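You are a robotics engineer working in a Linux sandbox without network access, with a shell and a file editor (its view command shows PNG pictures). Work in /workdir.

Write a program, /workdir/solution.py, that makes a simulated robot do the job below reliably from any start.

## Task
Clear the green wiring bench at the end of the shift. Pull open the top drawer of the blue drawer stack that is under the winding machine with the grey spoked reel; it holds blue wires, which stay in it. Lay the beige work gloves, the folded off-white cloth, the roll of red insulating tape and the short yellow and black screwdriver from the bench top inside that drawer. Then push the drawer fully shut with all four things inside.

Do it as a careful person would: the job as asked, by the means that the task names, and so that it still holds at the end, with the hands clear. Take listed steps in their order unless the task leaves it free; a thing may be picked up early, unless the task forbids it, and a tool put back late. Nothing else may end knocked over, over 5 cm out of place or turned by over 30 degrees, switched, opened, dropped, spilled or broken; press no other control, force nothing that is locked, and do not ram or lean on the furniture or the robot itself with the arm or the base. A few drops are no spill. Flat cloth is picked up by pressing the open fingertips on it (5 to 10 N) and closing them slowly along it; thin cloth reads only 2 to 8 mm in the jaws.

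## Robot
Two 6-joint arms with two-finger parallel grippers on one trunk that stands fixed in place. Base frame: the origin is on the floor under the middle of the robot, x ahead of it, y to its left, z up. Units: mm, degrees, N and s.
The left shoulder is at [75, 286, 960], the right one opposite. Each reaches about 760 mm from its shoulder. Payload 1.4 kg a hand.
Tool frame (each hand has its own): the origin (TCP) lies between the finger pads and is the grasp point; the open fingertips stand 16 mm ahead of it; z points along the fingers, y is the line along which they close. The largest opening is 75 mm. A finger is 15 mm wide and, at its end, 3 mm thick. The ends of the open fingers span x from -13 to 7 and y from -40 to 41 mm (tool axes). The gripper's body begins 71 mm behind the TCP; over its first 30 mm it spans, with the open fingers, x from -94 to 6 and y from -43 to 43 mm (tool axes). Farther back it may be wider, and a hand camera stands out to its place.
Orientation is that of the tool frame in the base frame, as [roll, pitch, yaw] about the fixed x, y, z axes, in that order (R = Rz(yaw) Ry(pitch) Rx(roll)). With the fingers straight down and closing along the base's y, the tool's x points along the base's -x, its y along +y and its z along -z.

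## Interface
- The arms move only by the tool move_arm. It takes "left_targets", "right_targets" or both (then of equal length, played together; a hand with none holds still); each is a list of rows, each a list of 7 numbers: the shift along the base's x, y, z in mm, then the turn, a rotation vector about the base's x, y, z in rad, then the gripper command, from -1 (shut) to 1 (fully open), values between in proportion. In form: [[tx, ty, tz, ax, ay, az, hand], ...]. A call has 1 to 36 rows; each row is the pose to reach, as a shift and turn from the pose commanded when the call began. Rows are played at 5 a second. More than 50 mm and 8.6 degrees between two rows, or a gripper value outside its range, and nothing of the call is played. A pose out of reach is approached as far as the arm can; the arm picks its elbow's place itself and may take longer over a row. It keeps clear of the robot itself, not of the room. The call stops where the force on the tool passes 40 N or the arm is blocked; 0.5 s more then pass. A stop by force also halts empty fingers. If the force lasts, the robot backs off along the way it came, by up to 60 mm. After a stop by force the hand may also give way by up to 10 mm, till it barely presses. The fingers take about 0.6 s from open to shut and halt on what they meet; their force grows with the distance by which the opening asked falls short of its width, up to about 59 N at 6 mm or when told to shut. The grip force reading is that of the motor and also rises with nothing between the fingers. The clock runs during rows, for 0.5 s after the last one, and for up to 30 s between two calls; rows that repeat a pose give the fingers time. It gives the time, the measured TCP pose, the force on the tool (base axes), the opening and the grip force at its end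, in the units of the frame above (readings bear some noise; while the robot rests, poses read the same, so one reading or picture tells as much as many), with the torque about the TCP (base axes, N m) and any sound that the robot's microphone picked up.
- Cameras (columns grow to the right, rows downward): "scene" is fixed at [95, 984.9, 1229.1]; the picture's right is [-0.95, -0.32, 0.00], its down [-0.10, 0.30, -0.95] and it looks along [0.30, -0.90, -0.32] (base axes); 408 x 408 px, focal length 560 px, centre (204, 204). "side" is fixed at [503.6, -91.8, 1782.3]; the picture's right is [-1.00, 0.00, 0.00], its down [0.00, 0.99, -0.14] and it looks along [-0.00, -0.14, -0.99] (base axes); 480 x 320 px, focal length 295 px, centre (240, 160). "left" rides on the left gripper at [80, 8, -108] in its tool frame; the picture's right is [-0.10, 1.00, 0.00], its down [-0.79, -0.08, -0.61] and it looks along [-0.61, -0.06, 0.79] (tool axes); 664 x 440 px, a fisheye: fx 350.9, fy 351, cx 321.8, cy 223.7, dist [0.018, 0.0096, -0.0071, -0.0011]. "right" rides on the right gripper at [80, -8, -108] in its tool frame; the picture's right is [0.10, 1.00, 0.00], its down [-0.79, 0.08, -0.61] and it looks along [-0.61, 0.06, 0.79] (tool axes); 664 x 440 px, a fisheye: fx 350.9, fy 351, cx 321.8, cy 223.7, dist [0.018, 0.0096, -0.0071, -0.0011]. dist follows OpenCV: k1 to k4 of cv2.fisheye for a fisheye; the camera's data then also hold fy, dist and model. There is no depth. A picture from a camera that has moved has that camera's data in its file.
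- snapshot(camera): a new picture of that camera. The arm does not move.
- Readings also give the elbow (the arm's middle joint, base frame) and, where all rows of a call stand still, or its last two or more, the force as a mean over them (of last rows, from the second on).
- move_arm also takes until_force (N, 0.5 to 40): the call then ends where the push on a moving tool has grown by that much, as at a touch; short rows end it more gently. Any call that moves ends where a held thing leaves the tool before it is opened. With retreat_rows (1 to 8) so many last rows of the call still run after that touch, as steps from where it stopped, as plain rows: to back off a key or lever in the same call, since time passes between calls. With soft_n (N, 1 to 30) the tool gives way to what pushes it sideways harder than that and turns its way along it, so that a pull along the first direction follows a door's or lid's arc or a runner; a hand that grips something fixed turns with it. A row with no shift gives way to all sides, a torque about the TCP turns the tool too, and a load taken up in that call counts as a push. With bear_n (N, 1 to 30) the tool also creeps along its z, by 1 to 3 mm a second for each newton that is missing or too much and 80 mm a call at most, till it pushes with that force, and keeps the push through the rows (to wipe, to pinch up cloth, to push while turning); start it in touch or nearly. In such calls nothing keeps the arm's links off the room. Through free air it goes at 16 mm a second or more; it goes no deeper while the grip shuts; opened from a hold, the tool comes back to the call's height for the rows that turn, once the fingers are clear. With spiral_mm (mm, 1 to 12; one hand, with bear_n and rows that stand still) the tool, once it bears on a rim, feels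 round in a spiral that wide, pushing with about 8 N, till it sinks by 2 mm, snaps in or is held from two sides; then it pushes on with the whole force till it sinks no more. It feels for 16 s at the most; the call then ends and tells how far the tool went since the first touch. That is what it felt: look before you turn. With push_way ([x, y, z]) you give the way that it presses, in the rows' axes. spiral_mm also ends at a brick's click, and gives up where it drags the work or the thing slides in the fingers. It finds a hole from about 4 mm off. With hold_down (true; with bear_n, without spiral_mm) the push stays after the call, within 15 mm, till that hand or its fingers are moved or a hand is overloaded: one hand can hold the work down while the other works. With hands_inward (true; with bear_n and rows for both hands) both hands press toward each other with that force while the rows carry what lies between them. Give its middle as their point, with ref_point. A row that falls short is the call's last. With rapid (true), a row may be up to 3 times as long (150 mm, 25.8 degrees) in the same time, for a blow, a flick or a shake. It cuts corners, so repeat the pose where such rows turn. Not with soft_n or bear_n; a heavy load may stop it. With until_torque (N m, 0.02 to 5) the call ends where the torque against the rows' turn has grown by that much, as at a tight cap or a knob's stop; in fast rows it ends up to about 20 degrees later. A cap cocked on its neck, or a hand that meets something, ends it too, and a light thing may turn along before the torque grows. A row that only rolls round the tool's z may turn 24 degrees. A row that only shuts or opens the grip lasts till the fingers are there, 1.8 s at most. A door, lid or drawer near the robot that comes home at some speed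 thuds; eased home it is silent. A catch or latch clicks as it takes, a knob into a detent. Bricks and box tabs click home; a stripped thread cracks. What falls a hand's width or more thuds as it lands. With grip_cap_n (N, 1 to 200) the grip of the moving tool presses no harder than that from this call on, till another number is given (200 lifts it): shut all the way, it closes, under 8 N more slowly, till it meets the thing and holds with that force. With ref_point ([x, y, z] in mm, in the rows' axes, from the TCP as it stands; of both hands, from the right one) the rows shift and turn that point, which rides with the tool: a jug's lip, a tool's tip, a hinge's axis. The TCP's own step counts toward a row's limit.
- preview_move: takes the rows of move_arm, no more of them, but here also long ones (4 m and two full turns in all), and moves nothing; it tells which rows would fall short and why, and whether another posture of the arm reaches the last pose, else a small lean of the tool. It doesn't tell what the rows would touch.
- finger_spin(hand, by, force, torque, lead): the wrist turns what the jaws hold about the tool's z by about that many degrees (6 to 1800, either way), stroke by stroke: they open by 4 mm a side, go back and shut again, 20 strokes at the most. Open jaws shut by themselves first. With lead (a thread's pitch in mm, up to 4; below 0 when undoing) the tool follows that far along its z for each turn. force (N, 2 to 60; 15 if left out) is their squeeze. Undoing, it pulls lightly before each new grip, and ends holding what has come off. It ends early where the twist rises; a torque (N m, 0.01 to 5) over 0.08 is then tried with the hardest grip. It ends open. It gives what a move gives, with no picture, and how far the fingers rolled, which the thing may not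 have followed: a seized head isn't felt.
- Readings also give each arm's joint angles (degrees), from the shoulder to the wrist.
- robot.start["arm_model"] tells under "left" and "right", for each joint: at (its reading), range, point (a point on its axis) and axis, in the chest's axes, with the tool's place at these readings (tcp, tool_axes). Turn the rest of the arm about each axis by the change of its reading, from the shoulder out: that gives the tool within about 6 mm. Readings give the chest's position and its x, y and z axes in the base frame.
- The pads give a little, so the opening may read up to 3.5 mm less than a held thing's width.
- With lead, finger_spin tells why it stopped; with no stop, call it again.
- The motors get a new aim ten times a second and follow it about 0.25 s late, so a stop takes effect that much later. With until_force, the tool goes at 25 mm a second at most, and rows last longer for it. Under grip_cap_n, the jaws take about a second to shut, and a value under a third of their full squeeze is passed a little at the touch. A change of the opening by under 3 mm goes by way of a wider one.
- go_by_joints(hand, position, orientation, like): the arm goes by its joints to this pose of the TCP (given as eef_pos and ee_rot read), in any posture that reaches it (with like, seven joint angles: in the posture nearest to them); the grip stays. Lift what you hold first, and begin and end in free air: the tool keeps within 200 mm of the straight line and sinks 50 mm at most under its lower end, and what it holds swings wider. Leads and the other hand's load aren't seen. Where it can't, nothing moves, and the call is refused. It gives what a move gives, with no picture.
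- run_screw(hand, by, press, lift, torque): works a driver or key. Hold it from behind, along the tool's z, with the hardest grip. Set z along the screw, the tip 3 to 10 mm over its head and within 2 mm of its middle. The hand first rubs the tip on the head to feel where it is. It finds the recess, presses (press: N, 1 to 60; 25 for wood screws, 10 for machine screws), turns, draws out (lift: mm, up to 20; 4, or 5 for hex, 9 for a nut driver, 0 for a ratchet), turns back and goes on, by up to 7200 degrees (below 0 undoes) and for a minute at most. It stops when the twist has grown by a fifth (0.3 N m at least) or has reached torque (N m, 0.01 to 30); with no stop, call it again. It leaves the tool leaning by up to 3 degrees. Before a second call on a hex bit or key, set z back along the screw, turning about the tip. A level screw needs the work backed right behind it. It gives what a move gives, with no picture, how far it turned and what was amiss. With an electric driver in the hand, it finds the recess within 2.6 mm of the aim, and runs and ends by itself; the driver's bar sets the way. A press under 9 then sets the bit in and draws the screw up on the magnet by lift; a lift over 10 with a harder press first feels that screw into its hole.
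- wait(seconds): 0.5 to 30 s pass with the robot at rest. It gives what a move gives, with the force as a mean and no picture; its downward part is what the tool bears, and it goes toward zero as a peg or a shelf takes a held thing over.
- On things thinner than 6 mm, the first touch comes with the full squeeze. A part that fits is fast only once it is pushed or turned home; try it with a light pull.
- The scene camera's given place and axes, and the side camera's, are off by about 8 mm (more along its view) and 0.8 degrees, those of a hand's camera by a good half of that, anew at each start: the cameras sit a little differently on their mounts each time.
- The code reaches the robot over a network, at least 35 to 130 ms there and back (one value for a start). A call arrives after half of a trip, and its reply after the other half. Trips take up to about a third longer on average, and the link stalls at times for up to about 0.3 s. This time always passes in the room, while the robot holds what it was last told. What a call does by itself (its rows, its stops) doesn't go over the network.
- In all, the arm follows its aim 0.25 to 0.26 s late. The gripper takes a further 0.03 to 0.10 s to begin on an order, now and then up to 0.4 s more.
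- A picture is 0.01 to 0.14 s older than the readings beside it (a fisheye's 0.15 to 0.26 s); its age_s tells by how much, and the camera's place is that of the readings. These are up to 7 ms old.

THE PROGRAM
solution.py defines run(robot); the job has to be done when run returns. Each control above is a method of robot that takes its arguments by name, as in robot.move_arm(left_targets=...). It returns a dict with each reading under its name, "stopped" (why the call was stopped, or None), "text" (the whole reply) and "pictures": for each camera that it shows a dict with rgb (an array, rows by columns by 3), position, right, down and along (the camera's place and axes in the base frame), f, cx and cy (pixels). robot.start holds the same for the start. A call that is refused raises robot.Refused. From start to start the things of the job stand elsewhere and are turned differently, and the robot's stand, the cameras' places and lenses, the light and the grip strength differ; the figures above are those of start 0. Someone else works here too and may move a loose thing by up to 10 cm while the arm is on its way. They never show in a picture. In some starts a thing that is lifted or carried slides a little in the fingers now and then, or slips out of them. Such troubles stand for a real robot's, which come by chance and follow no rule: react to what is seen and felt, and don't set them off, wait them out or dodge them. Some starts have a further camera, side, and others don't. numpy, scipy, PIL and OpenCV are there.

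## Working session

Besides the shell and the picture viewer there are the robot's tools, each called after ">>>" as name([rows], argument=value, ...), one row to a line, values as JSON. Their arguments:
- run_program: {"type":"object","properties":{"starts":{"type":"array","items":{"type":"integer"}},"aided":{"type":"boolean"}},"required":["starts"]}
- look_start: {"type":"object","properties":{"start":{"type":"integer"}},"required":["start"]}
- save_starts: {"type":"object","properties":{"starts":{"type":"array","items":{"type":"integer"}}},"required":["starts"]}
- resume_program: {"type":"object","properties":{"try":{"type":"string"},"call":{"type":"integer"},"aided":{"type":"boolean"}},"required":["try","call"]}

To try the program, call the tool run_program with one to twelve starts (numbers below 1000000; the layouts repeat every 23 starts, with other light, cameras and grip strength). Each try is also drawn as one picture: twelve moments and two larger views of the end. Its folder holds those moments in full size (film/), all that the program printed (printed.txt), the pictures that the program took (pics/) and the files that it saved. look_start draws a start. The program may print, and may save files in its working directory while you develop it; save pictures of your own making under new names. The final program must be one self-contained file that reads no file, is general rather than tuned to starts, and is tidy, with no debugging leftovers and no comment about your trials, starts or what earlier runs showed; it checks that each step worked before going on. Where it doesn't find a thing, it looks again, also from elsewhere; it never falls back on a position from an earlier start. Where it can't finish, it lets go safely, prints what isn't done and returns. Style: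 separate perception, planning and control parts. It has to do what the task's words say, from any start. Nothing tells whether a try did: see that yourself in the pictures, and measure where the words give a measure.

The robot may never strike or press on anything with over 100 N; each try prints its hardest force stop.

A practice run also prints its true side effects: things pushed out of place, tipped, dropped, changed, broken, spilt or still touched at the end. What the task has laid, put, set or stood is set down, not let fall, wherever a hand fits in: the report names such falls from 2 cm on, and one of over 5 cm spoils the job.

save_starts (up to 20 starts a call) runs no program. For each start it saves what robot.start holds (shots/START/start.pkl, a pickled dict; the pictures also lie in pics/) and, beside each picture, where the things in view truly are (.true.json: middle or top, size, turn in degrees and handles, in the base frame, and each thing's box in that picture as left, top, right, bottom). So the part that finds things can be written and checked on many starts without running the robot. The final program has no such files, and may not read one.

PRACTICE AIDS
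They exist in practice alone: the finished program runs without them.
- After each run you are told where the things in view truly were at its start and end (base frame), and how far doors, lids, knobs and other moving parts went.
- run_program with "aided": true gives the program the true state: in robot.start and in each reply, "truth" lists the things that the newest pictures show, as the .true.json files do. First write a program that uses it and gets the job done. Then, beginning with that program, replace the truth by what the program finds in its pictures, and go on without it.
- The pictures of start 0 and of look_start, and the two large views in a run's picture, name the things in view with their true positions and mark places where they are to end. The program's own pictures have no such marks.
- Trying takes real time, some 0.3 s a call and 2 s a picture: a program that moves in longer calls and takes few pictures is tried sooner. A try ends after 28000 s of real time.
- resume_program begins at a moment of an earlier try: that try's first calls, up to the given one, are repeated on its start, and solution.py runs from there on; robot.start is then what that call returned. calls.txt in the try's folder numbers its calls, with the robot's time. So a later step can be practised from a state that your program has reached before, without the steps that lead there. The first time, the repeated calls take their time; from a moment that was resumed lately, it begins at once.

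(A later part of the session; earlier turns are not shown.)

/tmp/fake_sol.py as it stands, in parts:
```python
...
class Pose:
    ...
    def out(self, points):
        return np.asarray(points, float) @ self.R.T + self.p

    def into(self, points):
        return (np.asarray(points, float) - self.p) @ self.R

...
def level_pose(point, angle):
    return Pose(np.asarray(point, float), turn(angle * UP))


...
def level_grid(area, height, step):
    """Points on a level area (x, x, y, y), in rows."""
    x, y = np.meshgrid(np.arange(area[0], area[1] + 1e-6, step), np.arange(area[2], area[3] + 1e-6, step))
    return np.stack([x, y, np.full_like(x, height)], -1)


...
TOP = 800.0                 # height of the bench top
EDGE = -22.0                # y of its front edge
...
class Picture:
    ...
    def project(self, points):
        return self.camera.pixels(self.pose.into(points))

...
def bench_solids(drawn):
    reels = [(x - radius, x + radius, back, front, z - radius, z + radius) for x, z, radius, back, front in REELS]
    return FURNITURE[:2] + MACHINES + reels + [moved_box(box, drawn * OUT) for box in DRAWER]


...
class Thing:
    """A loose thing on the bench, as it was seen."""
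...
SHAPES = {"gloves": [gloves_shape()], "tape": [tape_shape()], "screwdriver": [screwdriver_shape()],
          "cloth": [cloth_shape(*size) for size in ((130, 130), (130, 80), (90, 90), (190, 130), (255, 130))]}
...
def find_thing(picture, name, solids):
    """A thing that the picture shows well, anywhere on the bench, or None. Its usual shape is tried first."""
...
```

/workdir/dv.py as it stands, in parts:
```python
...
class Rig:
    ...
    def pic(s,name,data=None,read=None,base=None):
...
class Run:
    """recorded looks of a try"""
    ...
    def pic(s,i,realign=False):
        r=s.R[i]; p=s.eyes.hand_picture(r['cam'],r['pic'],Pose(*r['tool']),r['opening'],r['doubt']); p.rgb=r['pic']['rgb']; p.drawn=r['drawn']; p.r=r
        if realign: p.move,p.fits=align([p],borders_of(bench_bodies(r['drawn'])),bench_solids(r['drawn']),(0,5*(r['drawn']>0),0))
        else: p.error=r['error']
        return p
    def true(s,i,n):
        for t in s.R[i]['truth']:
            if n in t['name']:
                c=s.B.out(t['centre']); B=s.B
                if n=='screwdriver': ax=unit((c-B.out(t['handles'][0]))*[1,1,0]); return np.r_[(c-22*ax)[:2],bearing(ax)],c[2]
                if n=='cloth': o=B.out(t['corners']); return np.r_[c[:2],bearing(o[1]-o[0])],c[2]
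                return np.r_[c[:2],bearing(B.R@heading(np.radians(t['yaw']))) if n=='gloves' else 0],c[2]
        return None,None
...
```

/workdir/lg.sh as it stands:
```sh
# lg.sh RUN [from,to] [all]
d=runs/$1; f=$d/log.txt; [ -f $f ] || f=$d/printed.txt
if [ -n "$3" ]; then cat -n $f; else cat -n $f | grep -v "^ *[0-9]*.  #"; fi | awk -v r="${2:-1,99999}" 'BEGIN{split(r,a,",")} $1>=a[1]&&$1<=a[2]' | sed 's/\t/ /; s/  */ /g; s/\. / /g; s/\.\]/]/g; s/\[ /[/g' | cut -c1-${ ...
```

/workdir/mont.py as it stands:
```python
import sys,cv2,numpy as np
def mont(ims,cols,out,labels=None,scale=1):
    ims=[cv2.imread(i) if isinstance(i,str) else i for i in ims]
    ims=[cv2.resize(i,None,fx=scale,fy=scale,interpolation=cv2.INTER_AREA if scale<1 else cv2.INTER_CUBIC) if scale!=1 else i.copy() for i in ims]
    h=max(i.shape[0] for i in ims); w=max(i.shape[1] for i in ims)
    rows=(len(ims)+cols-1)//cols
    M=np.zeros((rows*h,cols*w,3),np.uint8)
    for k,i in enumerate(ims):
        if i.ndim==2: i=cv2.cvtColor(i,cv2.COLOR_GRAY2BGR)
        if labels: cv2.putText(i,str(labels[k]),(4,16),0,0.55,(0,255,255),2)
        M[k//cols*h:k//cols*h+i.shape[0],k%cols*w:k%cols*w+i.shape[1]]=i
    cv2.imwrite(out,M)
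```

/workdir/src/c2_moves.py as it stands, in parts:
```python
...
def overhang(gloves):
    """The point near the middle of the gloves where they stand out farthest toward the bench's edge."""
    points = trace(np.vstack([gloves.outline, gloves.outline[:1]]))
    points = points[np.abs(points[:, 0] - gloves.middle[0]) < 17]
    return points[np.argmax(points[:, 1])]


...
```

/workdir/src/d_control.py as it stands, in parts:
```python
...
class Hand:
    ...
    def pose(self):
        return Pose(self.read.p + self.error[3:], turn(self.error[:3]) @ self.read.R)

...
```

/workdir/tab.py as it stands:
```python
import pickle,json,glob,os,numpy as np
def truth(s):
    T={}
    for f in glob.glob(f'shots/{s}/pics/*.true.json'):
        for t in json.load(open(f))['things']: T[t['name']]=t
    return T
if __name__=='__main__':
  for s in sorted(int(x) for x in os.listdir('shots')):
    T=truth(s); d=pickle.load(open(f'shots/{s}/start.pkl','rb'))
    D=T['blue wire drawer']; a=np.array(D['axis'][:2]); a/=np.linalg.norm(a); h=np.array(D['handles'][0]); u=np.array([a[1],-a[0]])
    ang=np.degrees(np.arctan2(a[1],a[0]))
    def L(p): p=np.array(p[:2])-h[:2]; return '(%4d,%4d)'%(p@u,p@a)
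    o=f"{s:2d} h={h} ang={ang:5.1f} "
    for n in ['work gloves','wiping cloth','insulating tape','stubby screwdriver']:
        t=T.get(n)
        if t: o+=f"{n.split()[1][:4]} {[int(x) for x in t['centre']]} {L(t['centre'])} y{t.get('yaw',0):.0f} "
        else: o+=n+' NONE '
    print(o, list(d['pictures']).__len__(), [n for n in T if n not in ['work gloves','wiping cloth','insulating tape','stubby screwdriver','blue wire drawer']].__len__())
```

```bash
cd /workdir && sh lg.sh 013_start15 1,900 "" 170 | grep -v "look" | sed -n 12,200p;  n=$(grep -n "blocked" runs/013_start15/log.txt | head -1 | cut -d: -f1); sh lg.sh 013_start15 $((n-14)),$((n+8)) all 170
```

```text
 36 == gloves #24 70.9
 37 plan_gloves 3.0 [50 99 813] [-7 76 127 9 12 -96]
 41 sight gloves (-267 -76 1) e(-10 -3 1) 
 42 plan_gloves 2.9 [47 99 813] [-9 76 126 9 14 -97]
 46 still True [18 25 24 22 21 26 26 26 29 34 34 32 32 22 23 16 6 0 -8 -12 -11 -10 -20]
 57 press [3 3.7 3.2 3.3 3.1 5.4 8.7] 5.6 [-250.6 -6.4 813.4]
 63 grip gloves 26.4
 71 -- search_drawer gloves #52
 75 in drawer [('gloves', np.float64(19424.0))] [-8 168 -20 112]
 76 laid gloves [-94 171 -62 88] true [51 44 624] tilt 5 [605.0, 643.0]
 77 == cloth #55 139.7
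 78 -- drag cloth #55
 79 plan_drag 12.1 [-505 -68 874] [6 57 105 -18 -9 -85]
 84 sight cloth (-415 -299 -3) e(5 -0 -3) 
 85 the cloth has moved
 87 == cloth #60 153.4
 88 -- drag cloth #60
 89 the cloth is out of reach
 90 == tape #60 153.4
 91 plan_grasp 0.2 [79 -105 817] [-2 31 42 49 -4 7]
 95 sight tape (75 -112 0) e(-2 -1 0) 
 100 sight tape (78 -110 0) e(1 1 0) 
 108 press [3.7 6.9 9.2 13.5] 9.8 [78.4 -105.1 823.8]
 111 grip tape 60.5
 113 plan_set_down 3.0 [-120 30 638] [-28 25 94 -25 2 -2]
 132 press [8.8 7.4 8.1 10.4 14.1 17.3 23.3] 12.9 [-126.8 18.7 628.3]
 137 -- search_drawer tape #99
 140 in drawer [('tape', np.float64(1584.0))] [-176 24 -12 148]
 141 laid tape [-151 -89 0 60] true [-136 5 614] tilt 0 [605.0, 624.0]
 142 == screwdriver #101 207.4
 143 plan_grasp 1.5 [-470 -132 822] [-0 29 39 49 20 -46]
 148 sight screwdriver (-465 -139 141) e(-0 -1 -2) 
 153 sight screwdriver (-470 -135 140) e(-5 2 -3) 
 163 press [7.3 5.3 11.2 14.2 13 19.6] 8.4 [-474.8 -129.5 820.5]
 166 grip screwdriver 35.3
 168 plan_set_down 6.1 [-15 120 626] [54 8 46 16 6 -26]
 181 press [13.4 13.7 13.3 14.3 14.2 18 24.3] 10.1 [-11.1 117.1 659.2]
 186 -- search_drawer screwdriver #137
 190 in drawer [('screwdriver', np.float64(656.0))] [-32 36 85 132]
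 191 laid screwdriver [-84 13 99 142] true [-24 121 648] tilt 31 [625.0, 672.0]
 192 == cloth #140 263.4
 193 -- drag cloth #140
 194 plan_drag 7.4 [-416 -81 877] [6 58 97 -4 -8 81]
 199 sight cloth (-416 -297 -2) e(4 2 -2) 
 204 sight cloth (-419 -300 -4) e(1 -1 -4) 
 216 press [20.3 28.1 24.5 29.1 27.9 23.8 30.4] 6.6 [-418.7 -243.7 812.1]
 219 -- search_bench cloth #161
 223 sight cloth (-418 -146 0) e(2 -1 -0) 
 224 plan_pinch 3.4 [-474 -111 820] [0 31 42 49 5 1]
 227 sight cloth (-419 -145 -1) e(1 0 -1) 
 232 sight cloth (-419 -143 -1) e(1 2 -1) 
 240 press [3.6 3.7 8.4 13.1] 9.5 [-474.5 -108.6 826.4]
 243 grip cloth 6.0
 245 plan_spread 6.6 [-56 50 656] [43 12 49 13 4 37]
 253 -- search_drawer cloth #187
 257 in drawer [('cloth', np.float64(16336.0))] [-56 112 -36 96]
 258 laid cloth [-74 66 -20 120] true [5 38 645] top 670.0 open 0.22
 259 -- shut_drawer #190
 260 plan_drawer 4.7 [0 47 727] [-28 34 120 -52 24 75]
 261 plan_drawer 5.0 [-49 46 726] [58 15 56 -4 -35 -58]
 268 ! #197 362s r n9 d=[2.1 17.8 -69 ] p=[-46.7 228.9 764.2] F=[-1.1 -0.6 5.4] o=35.8 g=1 stopped in row 5 (right hand): the arm was blocked (hand on something outside);
 269 the right arm was stopped: stopped in row 5 (right hand): the arm was blocked (hand on something outside); the commanded pose is now the measured one
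 271 -- shut_drawer #198
 272 plan_drawer 3.6 [0 43 733] [-27 40 118 -37 21 73]
 273 plan_drawer 4.0 [-27 38 728] [55 18 61 -9 -16 -58]
 284 grip handle 11.5
 292 ! #216 388s r n2 d=[0 -4 0] p=[10.8 -5.1 701.4] F=[-6.3 8.6 6.2] o=11.5 g=31 heard:thud
 295 press [1.8 1.7 0.9 1.6 3.1 6.8 10.2] 8.5 [-3.1 2.2 693.1]
 301 The bench is cleared and the drawer is shut.
 302 clock 406.8 calls 223
 254 #188 350s r n6 d=[-116.4 86 25 ] p=[-131 141.6 852.9] F=[7.2 -7.8 0.2] o=39.6 g=0 
 255 #189 352s r n2 d=[0 0 0] p=[-131.7 142.4 851.9] F=[2.5 -1.6 -1.1] o=74.6 g=0 
 256 look 25 #190 r at [-139 144 846] fits [158 49] d [-1.3 3.4 4.4] [-7.4 1.1 -5.9] sum [-1.3 3.4 4.4] [-7.4 1.1 -5.9] drawn 277.0 276.6
 257 in drawer [('cloth', np.float64(16336.0))] [-56 112 -36 96]
 258 laid cloth [-74 66 -20 120] true [5 38 645] top 670.0 open 0.22
 259 -- shut_drawer #190
 260 plan_drawer 4.7 [0 47 727] [-28 34 120 -52 24 75]
 261 plan_drawer 5.0 [-49 46 726] [58 15 56 -4 -35 -58]
 262 #191 357s r n14 d=[86.3 141 -114.8] p=[-44.4 281.1 762.5] F=[-5.1 2.7 6.9] o=74.6 g=0 
 263 #192 358s r n2 d=[0 0 0] p=[-39.9 270.4 765.4] F=[-4.6 1.4 6.2] o=35.8 g=0 
 264 look 26 #193 r at [-39 272 772] fits [44 72] d [-1.9 5.1 4.3] [1.3 1.7 6.8] sum [-1.9 5.1 4.3] [1.3 1.7 6.8] drawn 265.3 276.7
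 265 #194 360s r n2 d=[-6.7 -0.4 -35.1] p=[-40.1 267.4 763.4] F=[-6.5 5.7 19.7] o=35.8 g=0 
 266 #195 361s r n2 d=[-6.5 2.6 -33.1] p=[-37.3 248.1 761.5] F=[-8.9 4.5 29.8] o=36.0 g=2 
 267 look 27 #196 r at [-37 247 768] fits [84 73] d [-0.9 0.8 -0.6] [-1.1 -2.7 -0.3] sum [-2.9 5.9 3.7] [0.2 -0.9 6.5] drawn 265.0 254.7
 268 ! #197 362s r n9 d=[2.1 17.8 -69 ] p=[-46.7 228.9 764.2] F=[-1.1 -0.6 5.4] o=35.8 g=1 stopped in row 5 (right hand): the arm was blocked (hand on something outside);
 269 the right arm was stopped: stopped in row 5 (right hand): the arm was blocked (hand on something outside); the commanded pose is now the measured one
 270 #198 364s r n3 d=[0 0 0] p=[-39.7 234.4 763.7] F=[-2.6 0.4 3.3] o=49.9 g=1 
 271 -- shut_drawer #198
 272 plan_drawer 3.6 [0 43 733] [-27 40 118 -37 21 73]
 273 plan_drawer 4.0 [-27 38 728] [55 18 61 -9 -16 -58]
 274 #199 367s r n8 d=[19.7 39.1 -31.1] p=[-11.3 279.6 731.2] F=[-1.6 -0 2.1] o=49.9 g=0 
 275 #200 368s r n2 d=[0 0 0] p=[-12.3 279.8 730.5] F=[-1.2 0.9 2.1] o=42.7 g=0 
 276 look 28 #201 r at [-19 288 722] fits [20 137] d [-4.7 5.6 2.6] [-7.1 8.2 -8.8] sum [-4.7 5.6 2.6] [-7.1 8.2 -8.8] drawn 257.3 238.4
```

```bash
cd /workdir && sh lg.sh 013_start12 1,900 "" 170 | grep -v "look" 
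```

```text
 1 base [-497.7 427.2 0 ] -44.8 [-490 430.6 0 ]
 2 -- open_drawer #0
 3 plan_drawer 0.1 [0 417 715] [39 33 116 -5 -65 -14]
 14 grip handle 11.5
 20 -- search_drawer wires #15
 24 in drawer [('wires', np.float64(8224.0))] [-128 148 160 268]
 25 -- search_bench gloves #18
 28 sight tape (-12 -106 0) e(2 0 0) 
 31 sight cloth (-415 -297 0) e(5 3 0) screwdriver (-510 -99 119) e(3 0 -3) 
 35 sight gloves (-255 -71 1) e(2 2 1) 
 36 == gloves #25 64.8
 37 plan_gloves 1.4 [47 138 808] [-4 43 77 18 -18 -58]
 41 sight gloves (-263 -80 -1) e(-6 -7 -1) 
 42 -- drag gloves #28
 43 plan_drag 1.9 [-266 -58 898] [-43 32 38 44 -3 -102]
 44 plan_drag 0.4 [-267 -67 900] [22 56 66 66 -7 -77]
 49 sight gloves (-266 -79 0) e(-8 -6 0) 
 54 sight gloves (-266 -81 -1) e(-9 -7 -1) 
 63 press [4.6 8.2 9.8 9.1 15.1] 6.9 [-270.5 -80.4 841.5]
 66 -- search_bench gloves #46
 70 sight gloves (-258 -70 3) e(0 3 3) 
 71 the gloves had to be drawn to the edge
 72 == gloves #49 113.2
 73 plan_gloves 1.4 [53 138 809] [-3 42 74 21 -20 -57]
 78 sight gloves (-265 -81 2) e(-7 -8 2) 
 79 plan_gloves 1.4 [50 138 808] [-3 42 76 19 -18 -57]
 83 still True [13 20 18 18 22 13 13 28 30 41 47 44 48 50 44 45 31 23 17 15 22 15 0]
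 94 press [-0.1 -0.4 -0.2 -0.3 -0.2 -0.2 2.9] 3.2 [-247.5 -8.3 811.7]
 100 grip gloves 26.6
 108 -- search_drawer gloves #78
 112 in drawer [('gloves', np.float64(19664.0))] [0 172 12 148]
 113 laid gloves [-93 172 -30 120] true [57.3 87 618 ] tilt 0 [605.0, 631.0]
 114 == cloth #81 179.1
 115 plan_pinch 1.8 [-434 -242 820] [-15 45 64 59 10 -58]
 119 sight cloth (-418 -301 3) e(2 -1 3) 
 124 sight cloth (-421 -300 1) e(-1 0 1) 
 134 press [14.1 12.1 16.1 16 15.5 22.2] 6.7 [-440.4 -245.2 821.4]
 137 grip cloth 6.3
 139 plan_spread 5.1 [-86 100 656] [33 14 53 21 3 78]
 147 -- search_drawer cloth #107
 151 in drawer [('cloth', np.float64(16160.0))] [-80 171 12 159]
 152 laid cloth [-104 36 30 170] true [-11.3 107.5 646 ] top 684.0 open 0.19
 153 == tape #110 246.6
 154 -- drag tape #110
 155 plan_drag 4.7 [-140 -57 882] [18 55 88 7 -5 94]
 159 sight tape (-16 -105 0) e(-2 1 0) 
 163 sight tape (-13 -105 0) e(1 1 0) 
 173 press [12.4 11 9.7 10.2 14.1 21 ] 11.3 [-18.4 -97.5 822.3]
 176 -- search_bench tape #127
 180 sight tape (-131 -69 0) e(-2 -1 0) 
 181 plan_grasp 0.2 [-138 -66 817] [20 30 40 50 2 -4]
 184 sight tape (-134 -69 0) e(-4 -2 0) 
 189 sight tape (-134 -69 0) e(-4 -2 0) 
 199 press [4.5 7.9 9.3 11 13 19.6] 10.3 [-139.5 -67.7 815.9]
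 202 grip tape 60.9
 204 plan_set_down 7.7 [-75 255 627] [46 2 33 26 37 -43]
 219 press [1.9 2.2 0.8 2.8 1.1 4.2 10.9] 9.8 [-65.2 255.2 632.9]
 224 -- search_drawer tape #166
 227 in drawer [('tape', np.float64(3120.0))] [-105 -12 220 312]
 228 laid tape [-106 -44 225 285] true [-54.4 273.7 620 ] tilt 10 [603.0, 636.0]
 229 == screwdriver #168 325.8
 230 plan_grasp 0.1 [-513 -94 817] [-15 79 118 30 -0 1]
 234 sight screwdriver (-513 -100 122) e(-0 -0 1) 
 239 sight screwdriver (-515 -98 122) e(-2 2 0) 
 249 press [6 5.7 5.4 6.2 10.3 17 ] 11.6 [-517.4 -93.4 813.4]
 252 grip screwdriver 35.0
 254 there is no place for the screwdriver
 265 press [3.9 3.9 3.4 4.6 4.6 7 13.7] 9.1 [-519.5 -90.7 813.7]
 269 == screwdriver #200 364.2
 270 -- search_drawer screwdriver #200
 274 in drawer [('screwdriver', np.float64(0.0))] None
 275 -- search_bench screwdriver #203
 278 sight NOT screwdriver
 281 sight screwdriver (-516 -97 120) e(-2 -1 -4) 
 282 plan_grasp 0.2 [-519 -91 817] [-16 83 125 23 0 -0]
 286 sight screwdriver (-513 -97 123) e(1 -1 -1) 
 290 sight screwdriver (-514 -93 124) e(-0 3 0) 
 299 press [4.7 3.9 3.8 4.1 10.2] 6.4 [-517.3 -88.2 813.7]
 302 grip screwdriver 34.6
 304 plan_set_down 11.3 [-60 60 625] [38 -1 26 27 -22 27]
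 316 press [1.4 -1.7 2.1 -0.1 -1.2 3.6 8.5] 9.7 [-57.3 57.9 649.2]
 321 -- search_drawer screwdriver #239
 325 in drawer [('screwdriver', np.float64(864.0))] [-68 4 -6 64]
 326 laid screwdriver [-113 -31 31 106] true [-60.8 63.6 648 ] tilt 0 [631.0, 664.0]
 327 -- shut_drawer #242
 328 plan_drawer 0.1 [0 50 721] [-9 15 69 -25 -33 -74]
 338 grip handle 11.5
 351 press [9.9 9.6 9.6 9.6 10 12.1 15.4] 5.8 [6.3 -0.6 690 ]
 357 The bench is cleared and the drawer is shut.
 358 clock 475.3 calls 268
```

```bash
cd /workdir && for r in 23 6 12 2 15 30; do echo "== $r"; grep "look" runs/013_start$r/log.txt | sed 's/  */ /g; s/\[ /[/g; s/\. / /g' | awk '{ if (match($0,/sum \[[^]]*\] \[[^]]*\]/)) { s=substr($0,RSTART,RLENGTH); gsub(/[][]/,"",s); split(s,a," "); if (sqrt(a[5]^2+a[6]^2+a[7]^2)>19 || sqrt(a[2]^2+a[3]^2+a[4]^2)>7) print } }' | cut -c1-150; done; python -c "
from dv import *
for r in (23,6,12,2,15,30,4,18):
    g=Run('%s_start%d'%('012' if r in (4,18) else '013',r)); out=[]
    for i,x in enumerate(g.R):
        t,z=g.true(i,'gloves')
        if t is None or z<790 or x['held']: continue
        p=g.pic(i); th=find_thing(p,'gloves',bench_solids(p.drawn))
        if th: out.append('%d:%.0f/%.0f'%(i,overhang(th)[1]-EDGE,overhang(Thing(level_pose([*t[:2],TOP],t[2]),th.shape))[1]-EDGE))
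        if len(out)>8: break
    print(r,*out)
"
```

```text
== 23
 look 18 #121 r at [-105 126 842.] fits [243 0] d [2.6 2.4 -4.2] [0.4 9.8 -28.9] sum [2.6 2.4 -4.2] [0.4 9.8 -28.9] drawn 365.8 376.8
== 6
== 12
== 2
 look 21 #160 r at [-412 -128 909.] fits [175 0] d [0.2 0.2 0.6] [-0.5 35.4 -16.3] sum [0.2 0.2 0.6] [-0.5 35.4 -16.3] drawn 273.4 277.7
 look 22 #167 r at [-412 -140 912.] fits [168 0] d [-0.4 0.6 1.4] [-0.6 24 -10.8] sum [-0.4 0.6 1.4] [-0.6 24 -10.8] drawn 273.4 277.7
 look 23 #171 r at [-417 -238 883.] fits [56 0] d [-5.9 7 2.3] [-3.7 -1.1 15.1] sum [-6.4 7.5 3.6] [-4.3 22.9 4.3] drawn 273.4 277.7
 look 24 #175 r at [-409 -109 891.] fits [136 0] d [5.3 -0 1.3] [-5.1 37.3 -16.8] sum [5.3 -0 1.3] [-5.1 37.3 -16.8] drawn 273.4 277.7
 look 27 #187 r at [-414 -251 860.] fits [103 0] d [-1.7 0 1.2] [-2.8 -12.4 8.4] sum [-5 0.1 2.6] [-3.8 -1.6 22.4] drawn 273.4 277.7
== 15
 look 18 #140 r at [-58 244 935.] fits [90 127] d [-1.7 6 3.7] [1.8 -4.8 2.2] sum [-1.7 6 3.7] [1.8 -4.8 2.2] drawn 278.1 276.6
 look 20 #148 r at [-417 -239 839.] fits [110 0] d [-0 -0.2 -0.2] [1.6 -1.9 -2.4] sum [2.5 5.2 1.8] [8.8 5.3 -16.4] drawn 278.1 276.6
 look 27 #196 r at [-37 247 768.] fits [84 73] d [-0.9 0.8 -0.6] [-1.1 -2.7 -0.3] sum [-2.9 5.9 3.7] [0.2 -0.9 6.5] drawn 265.0 254.7
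 look 28 #201 r at [-19 288 722.] fits [20 137] d [-4.7 5.6 2.6] [-7.1 8.2 -8.8] sum [-4.7 5.6 2.6] [-7.1 8.2 -8.8] drawn 257.3 238.4
 look 29 #204 r at [-30 266 730.] fits [39 93] d [0.9 -0 -0.1] [-7 -0 1.9] sum [-3.8 5.6 2.4] [-14 8.2 -6.9] drawn 252.1 238.4
 look 30 #222 r at [-37 21 707.] fits [220 108] d [1.5 1 -0.9] [1.9 -13.3 -2.3] sum [-2.3 6.6 1.6] [-12.1 -5.1 -9.2] drawn 0.2 0.0
== 30
23 5:18/14 6:19/14
6 5:11/14 6:18/14
12 6:17/14 7:6/14 8:9/14 10:20/15 11:8/15
2 4:8/15 6:15/15
15 6:17/15 7:12/15
30 4:6/15 5:19/15
4 6:7/15 7:7/15 8:17/15 9:19/15 11:19/16 13:19/16
18 4:7/15 5:8/15 12:9/15 15:10/15 16:31/15 18:13/15 20:10/15 23:16/15 24:9/15
```

```bash
cd /workdir && cat > t23.py <<'EOF'
from dv import *
ims=[];lab=[]
for r,i in [('013_start23',5),('013_start23',6),('013_start12',7),('013_start12',10),('013_start2',4),('013_start15',7)]:
    g=Run(r); p=g.pic(i); t,z=g.true(i,'gloves'); P=level_pose([*t[:2],TOP],t[2])
    pts=P.out(level_grid((-160,150,-100,100),17,0.5)); px=p.project(pts).astype(np.float32)
    im=cv2.remap(g.im(i),px[...,0],px[...,1],cv2.INTER_LINEAR); m=cv2.remap(np.nan_to_num(p.maps['beige']).astype(np.float32),px[...,0],px[...,1],cv2.INTER_LINEAR)
    cs,_=cv2.findContours((m>.5).astype(np.uint8),cv2.RETR_LIST,cv2.CHAIN_APPROX_NONE); cv2.drawContours(im,cs,-1,(255,0,0),1)
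    cv2.polylines(im,[((SHAPES['gloves'][0].corners[:,:2]+[160,100])*2).astype(np.int32)],True,(0,0,255),1)
    ims.append(im); lab.append('%s:%d %s'%(r[-2:],i,P.into(p.pose.p).round()))
mont(ims,3,'v/a.png',lab,0.85)
EOF
python t23.py
```

```text
(no output)
```

View /workdir/v/a.png

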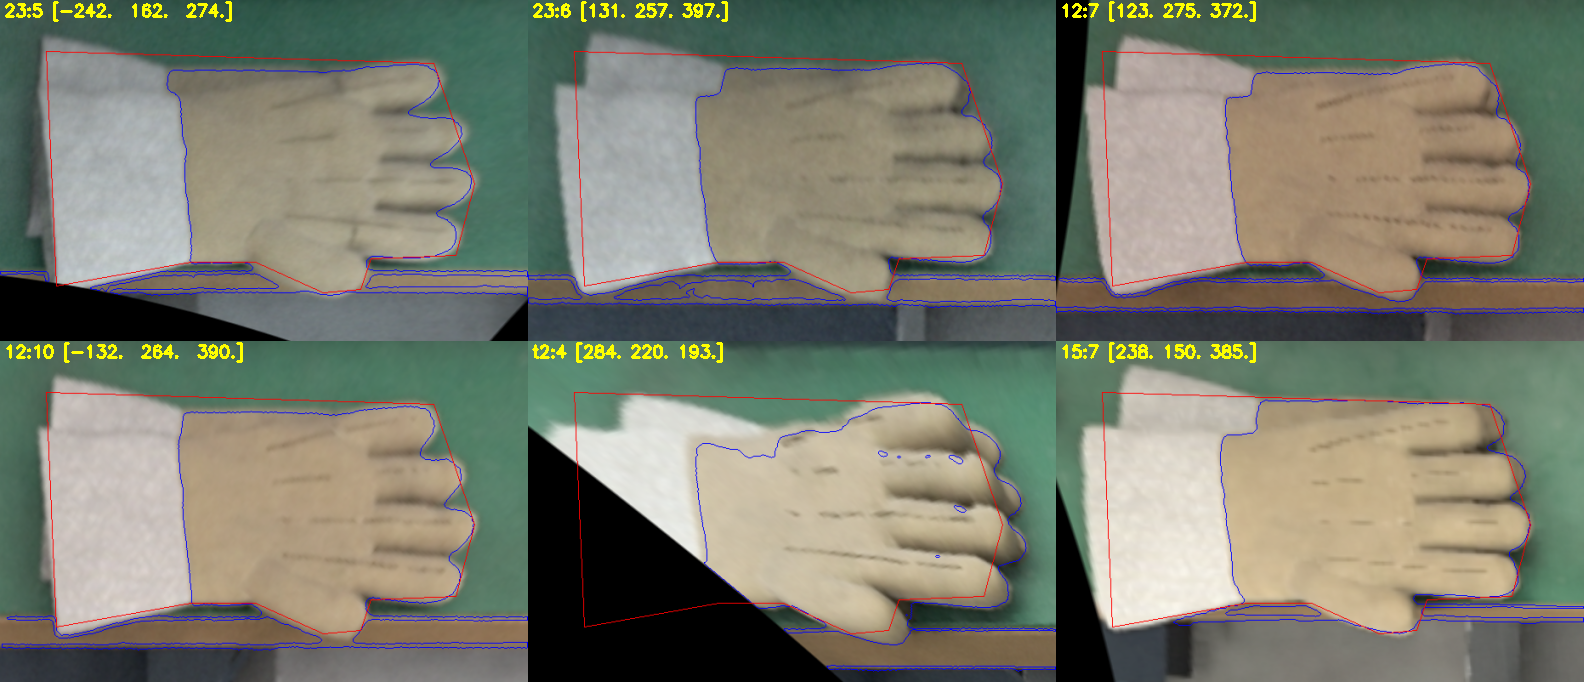

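```bash
cd /workdir && wc -l src/*.py && cat src/a_head.py src/a2_model.py
```

```text
   57 src/a2_model.py
  143 src/a_head.py
  244 src/b1_picture.py
   83 src/b2_bench.py
  230 src/b3_things.py
   42 src/b4_eyes.py
  252 src/c2_moves.py
  200 src/c_plan.py
  138 src/d_control.py
  392 src/e_job.py
   88 src/x_dev.py
 1869 total
"""Clear the wiring bench: open the drawer, lay four things in it, push it shut.

Parts: geometry helpers, perception, planning, control, and the job itself.
Units are mm, degrees in the constants and radians inside.

The bench frame has its origin on the floor under the middle of the shut
drawer's handle, x along the bench (to the left for one who faces it), y out of
the bench along the drawer's runners and z up.
"""
import contextlib
import itertools
from dataclasses import dataclass, replace

import cv2
import numpy as np
from scipy import ndimage, optimize
from scipy.spatial.transform import Rotation

# =============================================================================
# Geometry helpers
# =============================================================================

ALONG, OUT, UP = np.eye(3)


class Failure(Exception):
    """A step of the job cannot be done."""


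class Setback(Exception):
    """A step of the job did not work, and may be tried again."""


def unit(v):
    v = np.asarray(v, float)
    return v / np.maximum(np.linalg.norm(v, axis=-1, keepdims=True), 1e-12)


def turn(vector):
    """Rotation matrix of a rotation vector."""
    return Rotation.from_rotvec(vector).as_matrix()


def turn_vector(matrix):
    return Rotation.from_matrix(matrix).as_rotvec()


def heading(angle):
    """Level unit vector(s) at an angle from the x axis."""
    angle = np.asarray(angle, float)
    return np.stack([np.cos(angle), np.sin(angle), np.zeros_like(angle)], -1)


def bearing(vector):
    return np.arctan2(vector[..., 1], vector[..., 0])


def wrap(angle, period=2 * np.pi):
    return (angle + period / 2) % period - period / 2


@dataclass
class Pose:
    """A frame: its origin p and its axes, the columns of R."""
    p: np.ndarray
    R: np.ndarray

    def out(self, points):
        return np.asarray(points, float) @ self.R.T + self.p

    def into(self, points):
        return (np.asarray(points, float) - self.p) @ self.R

    def __matmul__(self, other):
        return Pose(self.out(other.p), self.R @ other.R)

    def inverse(self):
        return Pose(-self.p @ self.R, self.R.T)

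    def shifted(self, shift):
        return Pose(self.p + shift, self.R)

    def backed(self, distance):
        return self.shifted(-distance * self.R[:, 2])

    def toward(self, other, part):
        swing = turn_vector(other.R @ self.R.T)
        return Pose(self.p + part * (other.p - self.p), turn(part * swing) @ self.R)

    def gap(self, other):
        """Distance and angle to another pose."""
        return np.linalg.norm(other.p - self.p), np.linalg.norm(turn_vector(other.R @ self.R.T))


def level_pose(point, angle):
    return Pose(np.asarray(point, float), turn(angle * UP))


def tool_axes(way, closing):
    """Orientation with the fingers along one direction, closing as near as can be along another."""
    z = unit(way)
    y = unit(closing - z * np.sum(closing * z, -1, keepdims=True))
    return np.stack([np.cross(y, z), y, np.broadcast_to(z, y.shape)], -1)


def leaning(azimuth, tilt, roll=0.0):
    """Orientations with the fingers tilted from straight down toward an azimuth.

    With no roll they close along a level line, and the camera is on the lower side.
    """
    azimuth, tilt, roll = np.broadcast_arrays(azimuth, tilt, roll)
    way = heading(azimuth) * np.sin(tilt)[..., None] - UP * np.cos(tilt)[..., None]
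    level = heading(azimuth + np.pi / 2)
    return tool_axes(way, level * np.cos(roll)[..., None] + np.cross(way, level) * np.sin(roll)[..., None])


def moved_box(box, shift):
    return tuple(np.add(box, np.repeat(shift, 2)))


def box_round(points, margin=0.0):
    return tuple(np.ravel([np.min(points, 0) - margin, np.max(points, 0) + margin], order="F"))


def box_middle(box):
    return np.reshape(box, (3, 2)).mean(1)


def grid(*ranges):
    """All combinations of some values, as one flat array for each."""
    return [values.ravel().astype(float) for values in np.meshgrid(*ranges, indexing="ij")]


def level_grid(area, height, step):
    """Points on a level area (x, x, y, y), in rows."""
    x, y = np.meshgrid(np.arange(area[0], area[1] + 1e-6, step), np.arange(area[2], area[3] + 1e-6, step))
    return np.stack([x, y, np.full_like(x, height)], -1)


def degrees(first, last, step):
    return np.radians(np.arange(first, last + step / 2, step))


# =============================================================================
# The work place and the robot (boxes are x, x, y, y, z, z)
# =============================================================================

TOP = 800.0                 # height of the bench top
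EDGE = -22.0                # y of its front edge
HANDLE = 699.0              # height of the drawer's handle
FLOOR = 605.0               # height of the drawer's floor
INSIDE = (-200, 200, -460, -55)     # of the shut drawer
PULLS = (380, 350, 320, 300, 280)   # how far the drawer may be drawn; its runners end at 400

MAT = (-1500, 252, -712, -23.5, 795.5, TOP)
BOARD = (-1500, 256, -23, EDGE, 759, 795.5)         # the wooden edge under the mat
LABELS = [(-75, 75, -35, -35, 715, 744), (-75, 75, -35, -35, 552, 581)]     # of the top drawer and the next
STACK = (-238, 241, -51, -35, 98, 592)              # fronts of the lower drawers
BAR = (88, 6.2)                                     # a handle's half length and radius
HANDLES = (536, 163)                                # height of the second handle, and drop to the next
FLANGE = (-228.6, -247, 998, 109)                   # middle and radius of the wooden reel's face
FURNITURE = [(-1600, 1200, -750, EDGE, 759, TOP),   # bench top
             (-238, 800, -700, -35, 0, 760),        # drawer stacks
             (-95, 95, -35, 8, 0, 545)]             # handles of the lower drawers
DRAWER = [(-238, 239, -52, -35, 590, 747), (-220, 220, -460, -35, 595, FLOOR),  # front, floor
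          (-220, -200, -460, -35, 595, 737), (200, 220, -460, -35, 595, 737)]   # sides
MACHINES = [(-338.5, 220, -440, -201, TOP, 819),      # winder: plate
            (-767, -570, -458, -143.5, TOP, 838),     # crimper: plate
            (-90, 0, -355, -255, 820, 965),         # winder: counter
            (95, 165, -280, -185, 1040, 1110),      # winder: crank
            (-745, -615, -440, -320, 840, 1140),    # crimper: column
            (-745, -615, -440, -165, 940, 1140),    # crimper: head
            (-665, -595, -540, -270, 1120, 1400),   # crimper: reel
            (310, 620, -480, -130, TOP, 930)]       # heater on the next bench
REELS = [(-228, 1000, 112, -385, -245), (125, 1000, 108, -385, -265)]   # x, z, radius, y, y

FINGER = np.array([(-44, 0, -38.5), (-7.6, 0, 15.3), (4.9, 0, 15.9), (7.3, 1.6, 14.2),      # its outline, from
                   (7.7, 6.2, -13.3), (7.7, 21.7, -50.5), (8.5, 22.6, -59.6)])              # the pad's plane
MOUNT_SPREAD = (0.008, 4.0)     # how far a pose may be off: radians and mm
FIXED_SPREAD = (0.014, 8.0)
HAND_SPREAD = (0.045, 6.0)
EDGE_NOISE = 2.5                # pixels

TRUNK = [(-90, 162, -438, 438, 785, 853), (-70, 70, -70, 70, 0, 785),   # in the base frame
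         (-85, -20, -32, 32, 850, 2000)]
BENCH_AREAS = [(-130, 170, -195, -25), (-620, -360, -195, -25), (-400, -120, -195, -25),     # its free parts
               (-565, -345, -420, -195), (60, 250, -195, -25), (-760, -560, -140, -25)]
THINGS = ("gloves", "cloth", "tape", "screwdriver")
GRIPS = {"handle": (5, 20), "gloves": (12, 42), "cloth": (1.2, 25),     # openings that tell a good grip
         "tape": (52, 68), "screwdriver": (24, 42)}
HANG = 115.0                # how far the cloth hangs below the TCP
SIDES = ("left", "right")
CAMERA = np.array([80.0, 0.0, -108.0])  # about where a hand's camera is, in the tool frame
FULL_OPENING = 75.0
TIP = np.array([-3.0, 0.0, 16.0])       # the middle of the fingers' ends, in the tool frame
REST = {"left": np.radians([75, 105, 100, 80, 0, 0]), "right": np.radians([-75, 105, 100, 80, 0, 0])}
NO_LOAD = np.zeros((0, 4))
JOINT_WEIGHTS = np.array([500.0, 450.0, 400.0, 260.0, 200.0, 140.0])    # mm of travel for a radian
```

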